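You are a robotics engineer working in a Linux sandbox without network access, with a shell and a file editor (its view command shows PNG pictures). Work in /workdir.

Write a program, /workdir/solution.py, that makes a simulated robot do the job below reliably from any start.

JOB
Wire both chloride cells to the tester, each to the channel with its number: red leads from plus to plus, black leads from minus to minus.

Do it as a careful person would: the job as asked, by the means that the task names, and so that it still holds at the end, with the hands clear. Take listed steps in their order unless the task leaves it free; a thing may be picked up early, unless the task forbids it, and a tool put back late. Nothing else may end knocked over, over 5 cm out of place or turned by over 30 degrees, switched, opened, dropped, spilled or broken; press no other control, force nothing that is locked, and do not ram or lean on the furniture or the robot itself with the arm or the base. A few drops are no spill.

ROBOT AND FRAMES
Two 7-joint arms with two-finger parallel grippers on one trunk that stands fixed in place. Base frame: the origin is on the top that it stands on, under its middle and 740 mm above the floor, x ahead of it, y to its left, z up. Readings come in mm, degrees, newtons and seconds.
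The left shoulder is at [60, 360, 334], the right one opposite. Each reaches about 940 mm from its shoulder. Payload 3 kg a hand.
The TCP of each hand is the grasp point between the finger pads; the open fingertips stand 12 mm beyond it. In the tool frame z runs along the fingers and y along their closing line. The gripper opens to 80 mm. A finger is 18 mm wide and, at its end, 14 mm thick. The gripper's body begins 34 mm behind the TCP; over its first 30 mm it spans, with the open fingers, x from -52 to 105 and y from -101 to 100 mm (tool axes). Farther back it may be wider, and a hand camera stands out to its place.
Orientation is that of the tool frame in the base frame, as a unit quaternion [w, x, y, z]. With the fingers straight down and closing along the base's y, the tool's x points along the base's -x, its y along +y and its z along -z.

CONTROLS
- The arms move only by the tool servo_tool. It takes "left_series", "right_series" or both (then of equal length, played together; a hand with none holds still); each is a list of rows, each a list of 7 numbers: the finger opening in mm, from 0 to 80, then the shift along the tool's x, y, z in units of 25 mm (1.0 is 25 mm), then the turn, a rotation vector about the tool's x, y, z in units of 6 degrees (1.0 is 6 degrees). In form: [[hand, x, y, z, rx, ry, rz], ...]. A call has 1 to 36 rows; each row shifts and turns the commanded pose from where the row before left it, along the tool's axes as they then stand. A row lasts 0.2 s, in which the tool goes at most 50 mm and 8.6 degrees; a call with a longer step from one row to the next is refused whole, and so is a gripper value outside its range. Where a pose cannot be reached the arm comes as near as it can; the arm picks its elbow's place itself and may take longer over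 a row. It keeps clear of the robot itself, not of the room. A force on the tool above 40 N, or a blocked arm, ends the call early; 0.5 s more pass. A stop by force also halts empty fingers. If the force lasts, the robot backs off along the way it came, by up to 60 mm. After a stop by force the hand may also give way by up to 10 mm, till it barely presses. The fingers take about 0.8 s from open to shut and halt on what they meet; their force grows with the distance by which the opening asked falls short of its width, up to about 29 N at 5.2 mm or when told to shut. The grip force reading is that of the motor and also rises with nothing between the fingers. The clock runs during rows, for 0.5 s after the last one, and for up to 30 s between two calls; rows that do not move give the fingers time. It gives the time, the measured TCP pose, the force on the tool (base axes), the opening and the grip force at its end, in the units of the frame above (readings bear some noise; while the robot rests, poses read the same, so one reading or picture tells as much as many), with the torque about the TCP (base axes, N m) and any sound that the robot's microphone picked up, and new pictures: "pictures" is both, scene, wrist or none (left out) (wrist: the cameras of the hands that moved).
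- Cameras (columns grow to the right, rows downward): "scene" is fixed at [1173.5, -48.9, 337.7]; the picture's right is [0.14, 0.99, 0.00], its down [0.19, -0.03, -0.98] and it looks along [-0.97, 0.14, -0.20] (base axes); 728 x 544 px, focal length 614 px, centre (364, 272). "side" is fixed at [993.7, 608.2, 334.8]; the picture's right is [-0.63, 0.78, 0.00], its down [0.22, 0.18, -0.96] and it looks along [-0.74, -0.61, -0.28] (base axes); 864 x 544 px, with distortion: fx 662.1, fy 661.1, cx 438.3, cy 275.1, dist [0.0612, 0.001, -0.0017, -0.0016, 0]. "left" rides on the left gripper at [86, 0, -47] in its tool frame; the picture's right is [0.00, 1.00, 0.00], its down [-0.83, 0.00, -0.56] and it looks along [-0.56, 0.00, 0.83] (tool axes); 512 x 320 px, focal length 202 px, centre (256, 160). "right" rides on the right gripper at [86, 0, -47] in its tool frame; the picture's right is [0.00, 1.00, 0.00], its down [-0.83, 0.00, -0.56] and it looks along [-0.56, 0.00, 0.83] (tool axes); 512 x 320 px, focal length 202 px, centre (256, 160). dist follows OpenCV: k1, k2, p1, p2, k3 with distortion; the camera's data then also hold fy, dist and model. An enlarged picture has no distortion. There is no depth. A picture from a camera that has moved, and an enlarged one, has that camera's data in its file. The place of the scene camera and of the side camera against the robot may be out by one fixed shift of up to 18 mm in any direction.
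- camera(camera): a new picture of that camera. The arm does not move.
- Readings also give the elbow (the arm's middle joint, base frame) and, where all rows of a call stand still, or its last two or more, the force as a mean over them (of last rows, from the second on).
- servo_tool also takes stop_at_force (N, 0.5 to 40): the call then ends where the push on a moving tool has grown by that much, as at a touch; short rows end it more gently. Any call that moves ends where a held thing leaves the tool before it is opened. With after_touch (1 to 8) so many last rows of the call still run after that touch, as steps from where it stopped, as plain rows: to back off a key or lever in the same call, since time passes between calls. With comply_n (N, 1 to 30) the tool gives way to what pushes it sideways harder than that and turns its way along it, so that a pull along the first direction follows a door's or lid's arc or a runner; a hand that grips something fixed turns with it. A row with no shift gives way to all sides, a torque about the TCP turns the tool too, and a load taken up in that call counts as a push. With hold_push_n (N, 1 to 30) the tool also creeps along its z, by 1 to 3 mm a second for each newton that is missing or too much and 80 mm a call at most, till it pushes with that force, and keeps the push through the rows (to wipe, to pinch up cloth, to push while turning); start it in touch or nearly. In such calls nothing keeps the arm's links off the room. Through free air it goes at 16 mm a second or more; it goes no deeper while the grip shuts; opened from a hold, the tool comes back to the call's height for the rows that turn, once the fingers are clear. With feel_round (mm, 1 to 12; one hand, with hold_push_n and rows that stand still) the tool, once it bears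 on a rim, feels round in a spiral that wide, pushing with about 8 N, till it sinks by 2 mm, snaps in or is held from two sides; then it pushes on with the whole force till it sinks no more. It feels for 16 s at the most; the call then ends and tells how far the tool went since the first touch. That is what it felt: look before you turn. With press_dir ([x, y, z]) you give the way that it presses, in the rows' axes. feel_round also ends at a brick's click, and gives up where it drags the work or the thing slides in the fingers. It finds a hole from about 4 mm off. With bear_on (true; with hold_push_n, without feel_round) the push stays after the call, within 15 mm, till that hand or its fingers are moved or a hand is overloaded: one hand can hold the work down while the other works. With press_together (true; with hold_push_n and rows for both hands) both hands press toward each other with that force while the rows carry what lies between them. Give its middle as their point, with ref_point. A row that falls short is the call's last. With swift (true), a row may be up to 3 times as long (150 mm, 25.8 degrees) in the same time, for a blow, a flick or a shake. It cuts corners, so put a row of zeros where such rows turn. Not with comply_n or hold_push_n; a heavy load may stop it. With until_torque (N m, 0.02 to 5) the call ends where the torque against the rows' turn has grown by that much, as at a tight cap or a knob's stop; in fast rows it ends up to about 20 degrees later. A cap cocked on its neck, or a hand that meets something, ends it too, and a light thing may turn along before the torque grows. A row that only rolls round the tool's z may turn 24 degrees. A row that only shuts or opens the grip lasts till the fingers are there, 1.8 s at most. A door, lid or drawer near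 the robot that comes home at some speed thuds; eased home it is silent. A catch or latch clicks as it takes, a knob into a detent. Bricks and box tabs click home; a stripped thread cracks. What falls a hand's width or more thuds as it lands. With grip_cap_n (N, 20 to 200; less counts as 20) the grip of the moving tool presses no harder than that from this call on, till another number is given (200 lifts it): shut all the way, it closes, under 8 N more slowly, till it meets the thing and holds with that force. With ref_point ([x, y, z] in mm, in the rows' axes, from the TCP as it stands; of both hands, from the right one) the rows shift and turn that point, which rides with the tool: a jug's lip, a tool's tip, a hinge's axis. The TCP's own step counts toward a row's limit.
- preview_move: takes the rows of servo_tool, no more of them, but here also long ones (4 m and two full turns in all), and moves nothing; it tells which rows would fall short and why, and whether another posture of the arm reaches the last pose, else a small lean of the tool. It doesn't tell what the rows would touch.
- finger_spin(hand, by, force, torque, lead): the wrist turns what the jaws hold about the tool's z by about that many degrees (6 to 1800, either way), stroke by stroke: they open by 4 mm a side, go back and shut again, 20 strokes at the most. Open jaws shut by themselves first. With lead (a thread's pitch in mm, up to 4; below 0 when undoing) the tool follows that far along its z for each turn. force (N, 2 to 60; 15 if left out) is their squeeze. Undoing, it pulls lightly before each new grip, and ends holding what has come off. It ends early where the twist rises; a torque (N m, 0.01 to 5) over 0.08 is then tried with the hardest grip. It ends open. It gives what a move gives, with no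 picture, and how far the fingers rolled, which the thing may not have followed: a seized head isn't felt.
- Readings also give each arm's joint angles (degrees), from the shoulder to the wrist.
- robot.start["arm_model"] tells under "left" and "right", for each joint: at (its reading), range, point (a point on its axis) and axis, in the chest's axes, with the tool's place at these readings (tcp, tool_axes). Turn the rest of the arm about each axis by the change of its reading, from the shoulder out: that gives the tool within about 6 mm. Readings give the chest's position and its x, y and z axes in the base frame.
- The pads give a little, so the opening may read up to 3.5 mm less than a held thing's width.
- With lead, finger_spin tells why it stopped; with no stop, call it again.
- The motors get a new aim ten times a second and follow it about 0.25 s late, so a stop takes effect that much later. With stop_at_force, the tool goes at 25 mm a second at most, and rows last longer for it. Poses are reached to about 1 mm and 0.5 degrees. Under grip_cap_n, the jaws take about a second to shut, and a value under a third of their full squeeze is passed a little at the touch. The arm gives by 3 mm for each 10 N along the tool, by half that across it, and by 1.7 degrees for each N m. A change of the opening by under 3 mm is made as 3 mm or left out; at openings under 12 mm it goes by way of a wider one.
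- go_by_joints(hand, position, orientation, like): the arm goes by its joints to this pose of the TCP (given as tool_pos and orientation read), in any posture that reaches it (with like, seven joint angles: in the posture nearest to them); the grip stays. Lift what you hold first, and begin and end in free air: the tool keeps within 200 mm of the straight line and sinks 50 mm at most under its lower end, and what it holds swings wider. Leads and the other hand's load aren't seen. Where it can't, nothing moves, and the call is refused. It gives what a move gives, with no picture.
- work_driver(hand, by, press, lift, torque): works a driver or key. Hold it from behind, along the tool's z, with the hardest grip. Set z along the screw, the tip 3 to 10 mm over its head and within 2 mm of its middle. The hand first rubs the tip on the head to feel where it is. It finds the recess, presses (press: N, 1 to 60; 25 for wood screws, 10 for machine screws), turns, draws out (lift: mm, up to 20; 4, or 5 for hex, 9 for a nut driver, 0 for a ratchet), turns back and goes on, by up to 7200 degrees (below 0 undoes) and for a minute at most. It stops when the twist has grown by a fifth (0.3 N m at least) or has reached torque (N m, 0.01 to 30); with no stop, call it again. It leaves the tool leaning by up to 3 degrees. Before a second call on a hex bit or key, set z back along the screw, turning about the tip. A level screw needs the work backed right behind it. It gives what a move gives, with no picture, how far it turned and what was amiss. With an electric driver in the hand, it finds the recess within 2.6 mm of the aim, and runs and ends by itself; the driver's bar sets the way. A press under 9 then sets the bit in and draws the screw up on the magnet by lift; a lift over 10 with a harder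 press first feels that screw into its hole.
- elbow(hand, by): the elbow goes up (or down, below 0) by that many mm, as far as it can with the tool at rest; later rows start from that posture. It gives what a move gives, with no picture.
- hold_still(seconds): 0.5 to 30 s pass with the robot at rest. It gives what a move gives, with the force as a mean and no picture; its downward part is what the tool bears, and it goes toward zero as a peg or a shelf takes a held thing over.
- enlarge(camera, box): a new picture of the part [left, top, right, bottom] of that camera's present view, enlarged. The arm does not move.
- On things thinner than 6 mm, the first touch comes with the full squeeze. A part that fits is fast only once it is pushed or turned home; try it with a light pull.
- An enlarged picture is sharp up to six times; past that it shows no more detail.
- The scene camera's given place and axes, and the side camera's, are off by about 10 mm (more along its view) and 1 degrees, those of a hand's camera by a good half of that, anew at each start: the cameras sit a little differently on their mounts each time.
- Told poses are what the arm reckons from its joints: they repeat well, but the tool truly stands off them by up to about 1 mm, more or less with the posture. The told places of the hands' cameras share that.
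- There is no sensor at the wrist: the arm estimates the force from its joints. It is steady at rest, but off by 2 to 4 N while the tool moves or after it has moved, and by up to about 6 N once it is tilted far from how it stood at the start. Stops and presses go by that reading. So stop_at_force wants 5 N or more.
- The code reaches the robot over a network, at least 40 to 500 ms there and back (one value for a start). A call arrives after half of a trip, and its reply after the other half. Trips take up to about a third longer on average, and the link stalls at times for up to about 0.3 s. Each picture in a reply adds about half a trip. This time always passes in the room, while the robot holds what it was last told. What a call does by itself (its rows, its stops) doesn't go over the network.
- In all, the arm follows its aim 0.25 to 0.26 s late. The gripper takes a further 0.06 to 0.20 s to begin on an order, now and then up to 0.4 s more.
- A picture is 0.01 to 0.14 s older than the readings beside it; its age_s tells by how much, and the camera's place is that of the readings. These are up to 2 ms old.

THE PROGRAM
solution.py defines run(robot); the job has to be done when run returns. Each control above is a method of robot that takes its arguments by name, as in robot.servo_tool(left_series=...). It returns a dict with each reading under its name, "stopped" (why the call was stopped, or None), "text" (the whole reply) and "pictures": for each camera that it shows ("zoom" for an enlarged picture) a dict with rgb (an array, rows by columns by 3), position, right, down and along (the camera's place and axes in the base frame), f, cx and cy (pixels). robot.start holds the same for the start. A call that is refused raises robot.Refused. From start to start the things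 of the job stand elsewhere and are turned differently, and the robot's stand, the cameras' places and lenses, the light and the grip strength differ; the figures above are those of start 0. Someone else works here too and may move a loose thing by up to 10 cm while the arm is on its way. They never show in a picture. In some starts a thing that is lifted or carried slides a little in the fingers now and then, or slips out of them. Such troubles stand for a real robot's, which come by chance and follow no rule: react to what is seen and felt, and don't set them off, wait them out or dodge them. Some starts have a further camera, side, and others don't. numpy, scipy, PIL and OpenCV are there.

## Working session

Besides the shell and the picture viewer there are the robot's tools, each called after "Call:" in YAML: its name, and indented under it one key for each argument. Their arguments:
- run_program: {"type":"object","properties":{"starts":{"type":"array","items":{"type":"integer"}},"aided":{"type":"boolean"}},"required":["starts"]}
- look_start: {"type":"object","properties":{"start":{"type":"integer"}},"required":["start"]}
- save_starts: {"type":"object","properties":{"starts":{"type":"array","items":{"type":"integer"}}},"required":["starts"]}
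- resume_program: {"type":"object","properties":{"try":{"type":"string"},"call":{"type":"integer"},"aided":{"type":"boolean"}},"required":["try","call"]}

Start 0 reads:
time_s: 0.0
left_tool_pos: [551.6, 287.9, 355.1]
left_orientation: [0.0, 0.0, 1.0, 0.0]
left_contact_force: [0.0, 0.0, 0.0]
left_ft_torque: [0.0, 0.0, 0.0]
left_gripper_width: 79.9
left_grip_force: 0.0
left_joint angles: [5.4, -9.6, 2.8, 126.1, 0.5, 63.6, 7.9]
left_elbow: [88.1, 353.1, 659.0]
right_tool_pos: [565.2, -112.1, 326.0]
right_orientation: [0.0, 0.0, 1.0, 0.0]
right_contact_force: [0.0, 0.0, 0.0]
right_ft_torque: [0.0, 0.0, 0.0]
right_gripper_width: 79.9
right_grip_force: 0.1
right_joint angles: [21.4, 2.9, 4.8, 115.9, -0.3, 61.3, 26.3]
right_elbow: [149.3, -317.9, 645.0]
chest position: [0.0, 0.1, 333.8]
chest axes: [[1.0, 0.0, 0.0], [0.0, 1.0, 0.0], [0.0, 0.0, 1.0]]
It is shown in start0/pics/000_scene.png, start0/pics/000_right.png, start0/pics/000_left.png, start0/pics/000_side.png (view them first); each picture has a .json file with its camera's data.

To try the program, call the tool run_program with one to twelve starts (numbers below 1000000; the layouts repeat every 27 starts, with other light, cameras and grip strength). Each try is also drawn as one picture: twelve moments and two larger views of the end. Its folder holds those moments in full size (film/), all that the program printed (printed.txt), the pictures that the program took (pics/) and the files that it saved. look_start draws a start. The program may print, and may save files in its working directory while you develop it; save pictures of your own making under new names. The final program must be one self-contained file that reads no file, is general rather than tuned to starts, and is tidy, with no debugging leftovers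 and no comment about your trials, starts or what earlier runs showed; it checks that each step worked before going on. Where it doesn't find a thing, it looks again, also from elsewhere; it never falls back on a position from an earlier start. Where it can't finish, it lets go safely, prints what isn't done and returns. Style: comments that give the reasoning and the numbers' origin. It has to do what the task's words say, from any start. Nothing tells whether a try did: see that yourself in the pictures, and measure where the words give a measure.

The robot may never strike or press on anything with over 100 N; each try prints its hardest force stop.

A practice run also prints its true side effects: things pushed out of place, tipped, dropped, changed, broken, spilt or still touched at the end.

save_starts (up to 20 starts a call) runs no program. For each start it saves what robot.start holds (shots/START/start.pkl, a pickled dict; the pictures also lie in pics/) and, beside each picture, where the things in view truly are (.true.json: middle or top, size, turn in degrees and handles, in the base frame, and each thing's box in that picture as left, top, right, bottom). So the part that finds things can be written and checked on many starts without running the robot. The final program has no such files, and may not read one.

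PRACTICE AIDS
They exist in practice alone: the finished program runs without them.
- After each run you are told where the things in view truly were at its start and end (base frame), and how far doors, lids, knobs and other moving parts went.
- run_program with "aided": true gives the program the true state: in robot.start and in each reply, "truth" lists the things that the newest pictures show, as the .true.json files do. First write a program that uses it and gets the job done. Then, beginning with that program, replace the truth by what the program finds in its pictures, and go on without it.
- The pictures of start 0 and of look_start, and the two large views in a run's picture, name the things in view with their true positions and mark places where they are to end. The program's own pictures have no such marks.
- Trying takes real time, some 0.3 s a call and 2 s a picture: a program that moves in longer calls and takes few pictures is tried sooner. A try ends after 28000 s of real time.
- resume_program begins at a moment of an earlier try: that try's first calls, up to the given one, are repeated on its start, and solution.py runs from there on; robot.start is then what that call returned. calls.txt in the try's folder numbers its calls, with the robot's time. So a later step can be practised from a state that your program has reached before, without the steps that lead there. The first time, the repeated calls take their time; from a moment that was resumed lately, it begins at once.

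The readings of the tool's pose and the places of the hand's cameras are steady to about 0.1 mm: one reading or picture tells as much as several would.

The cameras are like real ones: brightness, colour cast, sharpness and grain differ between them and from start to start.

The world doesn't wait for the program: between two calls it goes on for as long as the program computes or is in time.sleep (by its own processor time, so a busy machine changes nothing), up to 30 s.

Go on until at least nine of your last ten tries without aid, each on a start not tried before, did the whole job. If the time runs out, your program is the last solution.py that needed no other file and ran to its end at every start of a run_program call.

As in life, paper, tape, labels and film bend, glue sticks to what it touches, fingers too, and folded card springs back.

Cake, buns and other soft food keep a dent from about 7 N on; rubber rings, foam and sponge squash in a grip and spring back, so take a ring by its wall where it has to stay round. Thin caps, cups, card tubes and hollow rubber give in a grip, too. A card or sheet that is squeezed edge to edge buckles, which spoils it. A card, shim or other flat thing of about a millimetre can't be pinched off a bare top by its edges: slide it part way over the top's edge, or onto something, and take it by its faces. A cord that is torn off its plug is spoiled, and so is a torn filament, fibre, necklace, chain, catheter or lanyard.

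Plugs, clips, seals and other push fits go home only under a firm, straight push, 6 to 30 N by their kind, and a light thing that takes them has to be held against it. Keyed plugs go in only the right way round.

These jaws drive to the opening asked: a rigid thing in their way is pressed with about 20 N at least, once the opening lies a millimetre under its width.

```bash
cd /workdir; ls -laR . | head -50; cat start0/pics/*.json; nproc; free -g; python3 -V; pip list 2>/dev/null
```

```text
.:
total 16
drwxr-xr-x  4 agent agent 4096 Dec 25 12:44 .
drwxr-xr-x 22 root  root  4096 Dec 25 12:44 ..
drwxr-xr-x  2 agent agent 4096 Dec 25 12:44 pics
drwxr-xr-x  3 agent agent 4096 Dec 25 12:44 start0

./pics:
total 8
drwxr-xr-x 2 agent agent 4096 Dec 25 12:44 .
drwxr-xr-x 4 agent agent 4096 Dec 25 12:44 ..

./start0:
total 12
drwxr-xr-x 3 agent agent 4096 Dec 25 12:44 .
drwxr-xr-x 4 agent agent 4096 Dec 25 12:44 ..
drwxr-xr-x 2 agent agent 4096 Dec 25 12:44 pics

./start0/pics:
total 1636
drwxr-xr-x 2 agent agent   4096 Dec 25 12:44 .
drwxr-xr-x 3 agent agent   4096 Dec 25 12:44 ..
-rw-r--r-- 1 agent agent    194 Jan  1  1970 000_left.json
-rw-r--r-- 1 agent agent 188014 Jan  1  1970 000_left.png
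-rw-r--r-- 1 agent agent    195 Jan  1  1970 000_right.json
-rw-r--r-- 1 agent agent 207454 Jan  1  1970 000_right.png
-rw-r--r-- 1 agent agent    195 Jan  1  1970 000_scene.json
-rw-r--r-- 1 agent agent 666498 Jan  1  1970 000_scene.png
-rw-r--r-- 1 agent agent    271 Jan  1  1970 000_side.json
-rw-r--r-- 1 agent agent 584322 Jan  1  1970 000_side.png
{"position": [464.9, 287.3, 401.5], "right": [0.0001, 1.0, -0.0001], "down": [0.8264, -0.0001, 0.5632], "along": [0.5632, -0.0001, -0.8264], "f": 201.6, "cx": 256.0, "cy": 160.0, "age_s": 0.042}{"position": [480.3, -112.2, 373.8], "right": [0.0004, 1.0, -0.0002], "down": [0.8264, -0.0002, 0.5632], "along": [0.5632, -0.0003, -0.8264], "f": 201.6, "cx": 256.0, "cy": 160.0, "age_s": 0.035}{"position": [1173.5, -48.9, 337.7], "right": [0.1436, 0.9896, 0.0], "down": [0.1937, -0.0281, -0.9807], "along": [-0.9705, 0.1409, -0.1957], "f": 613.5, "cx": 364.0, "cy": 272.0, "age_s": 0.033}{"position": [993.7, 608.2, 334.8], "right": [-0.6313, 0.7755, 0.0], "down": [0.2198, 0.1789, -0.959], "along": [-0.7437, -0.6054, -0.2834], "f": 662.1, "cx": 438.3, "cy": 275.1, "fy": 661.1, "dist": [0.0612, 0.001, -0.0017, -0.0016, 0], "model": "radial", "age_s": 0.03}2
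               total        used        free      shared  buff/cache   available
Mem:               3           0           3           0           0           3
Swap:              0           0           0
Python 3.13.15
```

View /workdir/start0/pics/000_scene.png

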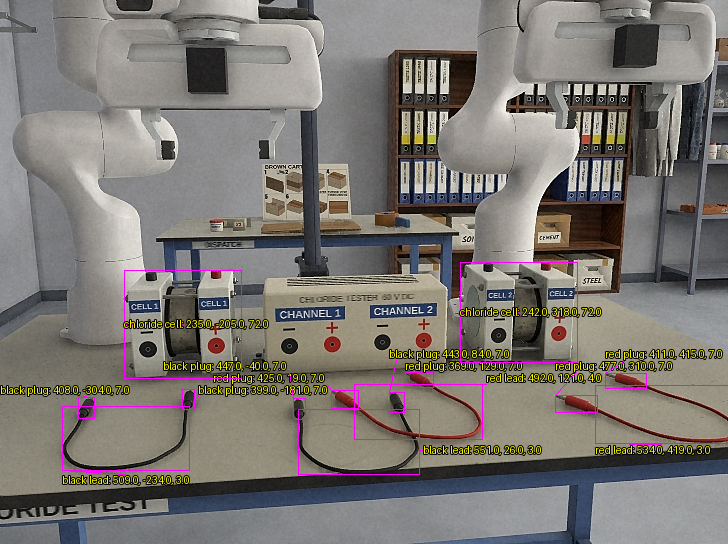

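View /workdir/start0/pics/000_right.png

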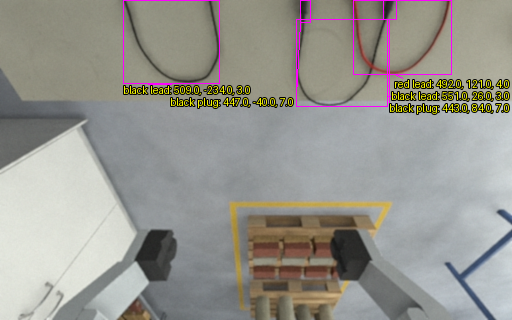

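View /workdir/start0/pics/000_left.png

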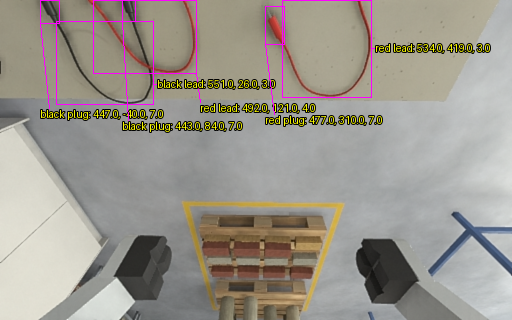

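View /workdir/start0/pics/000_side.png

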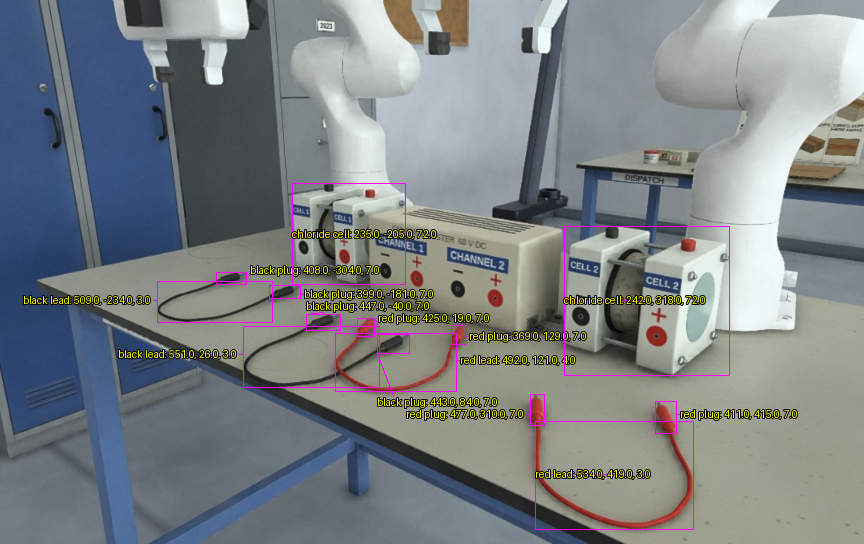

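Call:
save_starts:
  starts: [0,1,2,3,4,5,6,7,8,9,10,11,12,13,14,15,16,17,18,19]

```text
shots/0: start.pkl, pics/000_scene.true.json, pics/000_right.true.json, pics/000_left.true.json, pics/000_side.true.json
shots/1: start.pkl, pics/000_scene.true.json, pics/000_right.true.json, pics/000_left.true.json, pics/000_side.true.json
shots/2: start.pkl, pics/000_scene.true.json, pics/000_right.true.json, pics/000_left.true.json, pics/000_side.true.json
shots/3: start.pkl, pics/000_scene.true.json, pics/000_right.true.json, pics/000_left.true.json, pics/000_side.true.json
shots/4: start.pkl, pics/000_scene.true.json, pics/000_right.true.json, pics/000_left.true.json, pics/000_side.true.json
shots/5: start.pkl, pics/000_scene.true.json, pics/000_right.true.json, pics/000_left.true.json, pics/000_side.true.json
shots/6: start.pkl, pics/000_scene.true.json, pics/000_right.true.json, pics/000_left.true.json, pics/000_side.true.json
shots/7: start.pkl, pics/000_scene.true.json, pics/000_right.true.json, pics/000_left.true.json, pics/000_side.true.json
shots/8: start.pkl, pics/000_scene.true.json, pics/000_right.true.json, pics/000_left.true.json, pics/000_side.true.json
shots/9: start.pkl, pics/000_scene.true.json, pics/000_right.true.json, pics/000_left.true.json, pics/000_side.true.json
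shots/10: start.pkl, pics/000_scene.true.json, pics/000_right.true.json, pics/000_left.true.json, pics/000_side.true.json
shots/11: start.pkl, pics/000_scene.true.json, pics/000_right.true.json, pics/000_left.true.json, pics/000_side.true.json
shots/12: start.pkl, pics/000_scene.true.json, pics/000_right.true.json, pics/000_left.true.json, pics/000_side.true.json
shots/13: start.pkl, pics/000_scene.true.json, pics/000_right.true.json, pics/000_left.true.json, pics/000_side.true.json
shots/14: start.pkl, pics/000_scene.true.json, pics/000_right.true.json, pics/000_left.true.json, pics/000_side.true.json
shots/15: start.pkl, pics/000_scene.true.json, pics/000_right.true.json, pics/000_left.true.json, pics/000_side.true.json
shots/16: start.pkl, pics/000_scene.true.json, pics/000_right.true.json, pics/000_left.true.json, pics/000_side.true.json
shots/17: start.pkl, pics/000_scene.true.json, pics/000_right.true.json, pics/000_left.true.json, pics/000_side.true.json
shots/18: start.pkl, pics/000_scene.true.json, pics/000_right.true.json, pics/000_left.true.json, pics/000_side.true.json
shots/19: start.pkl, pics/000_scene.true.json, pics/000_right.true.json, pics/000_left.true.json, pics/000_side.true.json
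```

```bash
cd /workdir; python3 -c "
import numpy, scipy, cv2, PIL
print(numpy.__version__, scipy.__version__, cv2.__version__, PIL.__version__)
import importlib
for m in ['matplotlib','skimage','sklearn','torch','numba','mujoco']:
    try:
        importlib.import_module(m); print(m,'ok')
    except Exception as e: print(m,'no')
"; which gcc g++
```

```text
2.3.5 1.16.1 4.12.0 12.3.0
matplotlib no
skimage no
sklearn no
torch no
numba no
mujoco okwhich: no gcc in (/usr/local/sbin:/usr/local/bin:/usr/sbin:/usr/bin:/sbin:/bin)
which: no g++ in (/usr/local/sbin:/usr/local/bin:/usr/sbin:/usr/bin:/sbin:/bin)
```

```bash
cd /workdir; ls shots/0 shots/0/pics; cat shots/0/pics/000_scene.true.json; echo; python3 -c "
import pickle
s=pickle.load(open('shots/0/start.pkl','rb'))
for k,v in s.items():
    if k=='pictures':
        for c,p in v.items(): print(c,{a:(b if a!='rgb' else b.shape) for a,b in p.items()})
    else: print(k,repr(v))
"
```

```text
shots/0:
pics
start.pkl

shots/0/pics:
000_left.json
000_left.png
000_left.true.json
000_right.json
000_right.png
000_right.true.json
000_scene.json
000_scene.png
000_scene.true.json
000_side.json
000_side.png
000_side.true.json
{"time_s": 0.0, "things": [{"name": "black lead", "centre": [509.0, -234.0, 3.0], "corners": [[426.0, -179.0, 7.0], [435.0, -302.0, 7.0], [551.0, -272.0, 2.0], [551.0, -192.0, 2.0]], "top_z": 7.0, "box": [62, 406, 189, 470]}, {"name": "black plug", "centre": [408.0, -304.0, 7.0], "size": [13.0, 13.0, 58.0], "yaw": 94.0, "tilt": 90, "foot_top_z": [0.0, 13.0], "box": [78, 397, 94, 418]}, {"name": "black plug", "centre": [399.0, -181.0, 7.0], "size": [13.0, 13.0, 58.0], "yaw": 94.0, "tilt": 90, "foot_top_z": [0.0, 13.0], "box": [182, 389, 194, 409]}, {"name": "red lead", "centre": [492.0, 121.0, 4.0], "corners":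 [[393.0, 141.0, 7.0], [449.0, 31.0, 7.0], [543.0, 98.0, 6.0], [513.0, 174.0, 2.0]], "top_z": 7.0, "box": [354, 384, 482, 439]}, {"name": "red plug", "centre": [425.0, 19.0, 7.0], "size": [13.0, 13.0, 58.0], "yaw": 116.0, "tilt": 90, "foot_top_z": [0.0, 13.0], "box": [331, 390, 358, 408]}, {"name": "red plug", "centre": [369.0, 129.0, 7.0], "size": [13.0, 13.0, 58.0], "yaw": 117.0, "tilt": 90, "foot_top_z": [0.0, 13.0], "box": [405, 372, 433, 387]}, {"name": "black lead", "centre": [551.0, 26.0, 3.0], "corners": [[470.0, 85.0, 7.0], [474.0, -39.0, 7.0], [591.0, -14.0, 2.0], [595.0, 66.0, 2.0]], "top_z": 7.0, "box": [298, 409, 419, 474]}, {"name": "black plug", "centre": [447.0, -40.0, 7.0], "size": [13.0, 13.0, 58.0], "yaw": 92.0, "tilt": 90, "foot_top_z": [0.0, 13.0], "box": [293, 398, 305, 419]}, {"name": "black plug", "centre": [443.0, 84.0, 7.0], "size": [13.0, 13.0, 58.0], "yaw": 92.0, "tilt": 90, "foot_top_z": [0.0, 13.0], "box": [389, 392, 404, 412]}, {"name": "red lead", "centre": [534.0, 419.0, 3.0], "corners": [[434.0, 429.0, 7.0], [500.0, 324.0, 7.0], [587.0, 401.0, 2.0], [550.0, 474.0, 2.0]], "top_z": 7.0, "box": [595, 385, 728, 443]}, {"name": "red plug", "centre": [477.0, 310.0, 7.0], "size": [13.0, 13.0, 58.0], "yaw": 122.0, "tilt": 90, "foot_top_z": [0.0, 13.0], "box": [555, 395, 597, 412]}, {"name": "red plug", "centre": [411.0, 415.0, 7.0], "size": [13.0, 13.0, 58.0], "yaw": 122.0, "tilt": 90, "foot_top_z": [0.0, 13.0], "box": [605, 373, 646, 388]}, {"name": "chloride cell", "centre": [242.0, 318.0, 72.0], "size": [156.0, 130.0, 144.0], "yaw": 88.0, "tilt": 0, "foot_top_z": [0.0, 144.0], "box": [460, 262, 577, 362]}, {"name": "chloride cell", "centre": [235.0, -205.0, 72.0], "size": [156.0, 130.0, 144.0], "yaw": 92.0, "tilt": 0, "foot_top_z": [0.0, 144.0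], "box": [124, 270, 241, 378]}]}
stopped None
text 'time_s: 0.0\nleft_tool_pos: [551.6, 287.9, 355.1]\nleft_orientation: [0.0, 0.0, 1.0, 0.0]\nleft_contact_force: [0.0, 0.0, 0.0]\nleft_ft_torque: [0.0, 0.0, 0.0]\nleft_gripper_width: 79.9\nleft_grip_force: 0.0\nleft_joint angles: [5.4, -9.6, 2.8, 126.1, 0.5, 63.6, 7.9]\nleft_elbow: [88.1, 353.1, 659.0]\nright_tool_pos: [565.2, -112.1, 326.0]\nright_orientation: [0.0, 0.0, 1.0, 0.0]\nright_contact_force: [0.0, 0.0, 0.0]\nright_ft_torque: [0.0, 0.0, 0.0]\nright_gripper_width: 79.9\nright_grip_force: 0.1\nright_joint angles: [21.4, 2.9, 4.8, 115.9, -0.3, 61.3, 26.3]\nright_elbow: [149.3, -317.9, 645.0]\nchest position: [0.0, 0.1, 333.8]\nchest axes: [[1.0, 0.0, 0.0], [0.0, 1.0, 0.0], [0.0, 0.0, 1.0]]'
time_s 0.0
left_tool_pos [551.6, 287.9, 355.1]
left_orientation [0.0, 0.0, 1.0, 0.0]
left_contact_force [0.0, 0.0, 0.0]
left_ft_torque [0.0, 0.0, 0.0]
left_gripper_width 79.9
left_grip_force 0.0
left_joint angles [5.4, -9.6, 2.8, 126.1, 0.5, 63.6, 7.9]
left_elbow [88.1, 353.1, 659.0]
right_tool_pos [565.2, -112.1, 326.0]
right_orientation [0.0, 0.0, 1.0, 0.0]
right_contact_force [0.0, 0.0, 0.0]
right_ft_torque [0.0, 0.0, 0.0]
right_gripper_width 79.9
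right_grip_force 0.1
right_joint angles [21.4, 2.9, 4.8, 115.9, -0.3, 61.3, 26.3]
right_elbow [149.3, -317.9, 645.0]
chest position [0.0, 0.1, 333.8]
chest axes [[1.0, 0.0, 0.0], [0.0, 1.0, 0.0], [0.0, 0.0, 1.0]]
scene {'position': array([1173.5,  -48.9,  337.7]), 'right': array([0.1436, 0.9896, 0.    ]), 'down': array([ 0.1937, -0.0281, -0.9807]), 'along': array([-0.9705,  0.1409, -0.1957]), 'f': 613.5, 'cx': 364.0, 'cy': 272.0, 'age_s': 0.033, 'rgb': (544, 728, 3)}
right {'position': array([ 480.3, -112.2,  373.8]), 'right': array([ 4.e-04,  1.e+00, -2.e-04]), 'down': array([ 8.264e-01, -2.000e-04,  5.632e-01]), 'along': array([ 5.632e-01, -3.000e-04, -8.264e-01]), 'f': 201.6, 'cx': 256.0, 'cy': 160.0, 'age_s': 0.035, 'rgb': (320, 512, 3)}
left {'position': array([464.9, 287.3, 401.5]), 'right': array([ 1.e-04,  1.e+00, -1.e-04]), 'down': array([ 8.264e-01, -1.000e-04,  5.632e-01]), 'along': array([ 5.632e-01, -1.000e-04, -8.264e-01]), 'f': 201.6, 'cx': 256.0, 'cy': 160.0, 'age_s': 0.042, 'rgb': (320, 512, 3)}
side {'position': array([993.7, 608.2, 334.8]), 'right': array([-0.6313,  0.7755,  0.    ]), 'down': array([ 0.2198,  0.1789, -0.959 ]), 'along': array([-0.7437, -0.6054, -0.2834]), 'f': 662.1, 'cx': 438.3, 'cy': 275.1, 'fy': 661.1, 'dist': array([ 0.0612,  0.001 , -0.0017, -0.0016,  0.    ]), 'model': 'radial', 'age_s': 0.03, 'rgb': (544, 864, 3)}
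arm_model {'left': {'at': [5.39, -9.65, 2.8, 126.09, 0.53, 63.56, 7.91], 'range': [[-164.0, 164.0], [-99.0, 99.0], [-164.0, 164.0], [6.0, 174.0], [-164.0, 164.0], [-33.0, 179.0], [-209.0, 119.0]], 'point': [[60.0, 360.0, 0.0], [60.0, 360.0, 0.0], [7.3, 365.0, 311.6], [87.8, 353.3, 325.4], [464.6, 300.1, 228.2], [464.6, 300.1, 228.2], [551.7, 288.0, 121.2]], 'axis': [[0.0, 0.0, -1.0], [0.094, 0.9956, 0.0], [0.1668, -0.0157, -0.9859], [0.1419, 0.9899, 0.0082], [-0.8867, 0.1234, 0.4455], [0.1378, 0.9905, -0.0001], [0.0002, 0.0001, 1.0]], 'slides': [False, False, False, False, False, False, False], 'tcp': [551.7, 288.0, 21.2], 'tool_axes': [[-1.0, 0.0001, 0.0002], [0.0001, 1.0, -0.0001], [-0.0002, -0.0001, -1.0]]}, 'right': {'at': [21.41, 2.91, 4.78, 115.86, -0.28, 61.25, 26.34], 'range': [[-164.0, 164.0], [-99.0, 99.0], [-164.0, 164.0], [6.0, 174.0], [-164.0, 164.0], [-33.0, 179.0], [-209.0, 119.0]], 'point': [[60.0, -360.0, 0.0], [60.0, -360.0, 0.0], [74.9, -354.1, 315.6], [148.9, -317.8, 311.5], [486.4, -151.3, 199.1], [486.4, -151.3, 199.1], [565.2, -112.3, 92.1]], 'axis': [[0.0, 0.0, 1.0], [-0.365, 0.931, 0.0], [0.0472, 0.0185, 0.9987], [-0.4412, 0.8974, 0.0042], [0.7859, 0.3886, -0.4811], [-0.4433, 0.8964, 0.0], [-0.0001, -0.0001, -1.0]], 'slides': [False, False, False, False, False, False, False], 'tcp': [565.2, -112.3, -7.9], 'tool_axes': [[-1.0, 0.0004, 0.0001], [0.0004, 1.0, -0.0001], [-0.0001, -0.0001, -1.0]]}}
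```

```bash
cd /workdir; mkdir -p tmp; cat > tmp/mont.py <<'E'
import pickle,cv2,numpy as np,sys
ids=list(range(int(sys.argv[1]),int(sys.argv[2])))
ims=[]
for i in ids:
    s=pickle.load(open(f'shots/{i}/start.pkl','rb'))
    im=s['pictures']['scene']['rgb'][:,:,::-1].copy()
    cv2.putText(im,str(i)+' '+str(list(s['pictures'])),(5,25),0,0.7,(0,255,255),2)
    im=cv2.resize(im,(728,544))
    ims.append(im)
while len(ims)%2: ims.append(ims[0]*0)
cv2.imwrite(sys.argv[3],np.vstack([np.hstack(ims[i:i+2]) for i in range(0,len(ims),2)]))
E
python3 tmp/mont.py 1 7 tmp/m1.png; python3 tmp/mont.py 7 13 tmp/m2.png; python3 tmp/mont.py 13 19 tmp/m3.png
```

```text
(no output)
```

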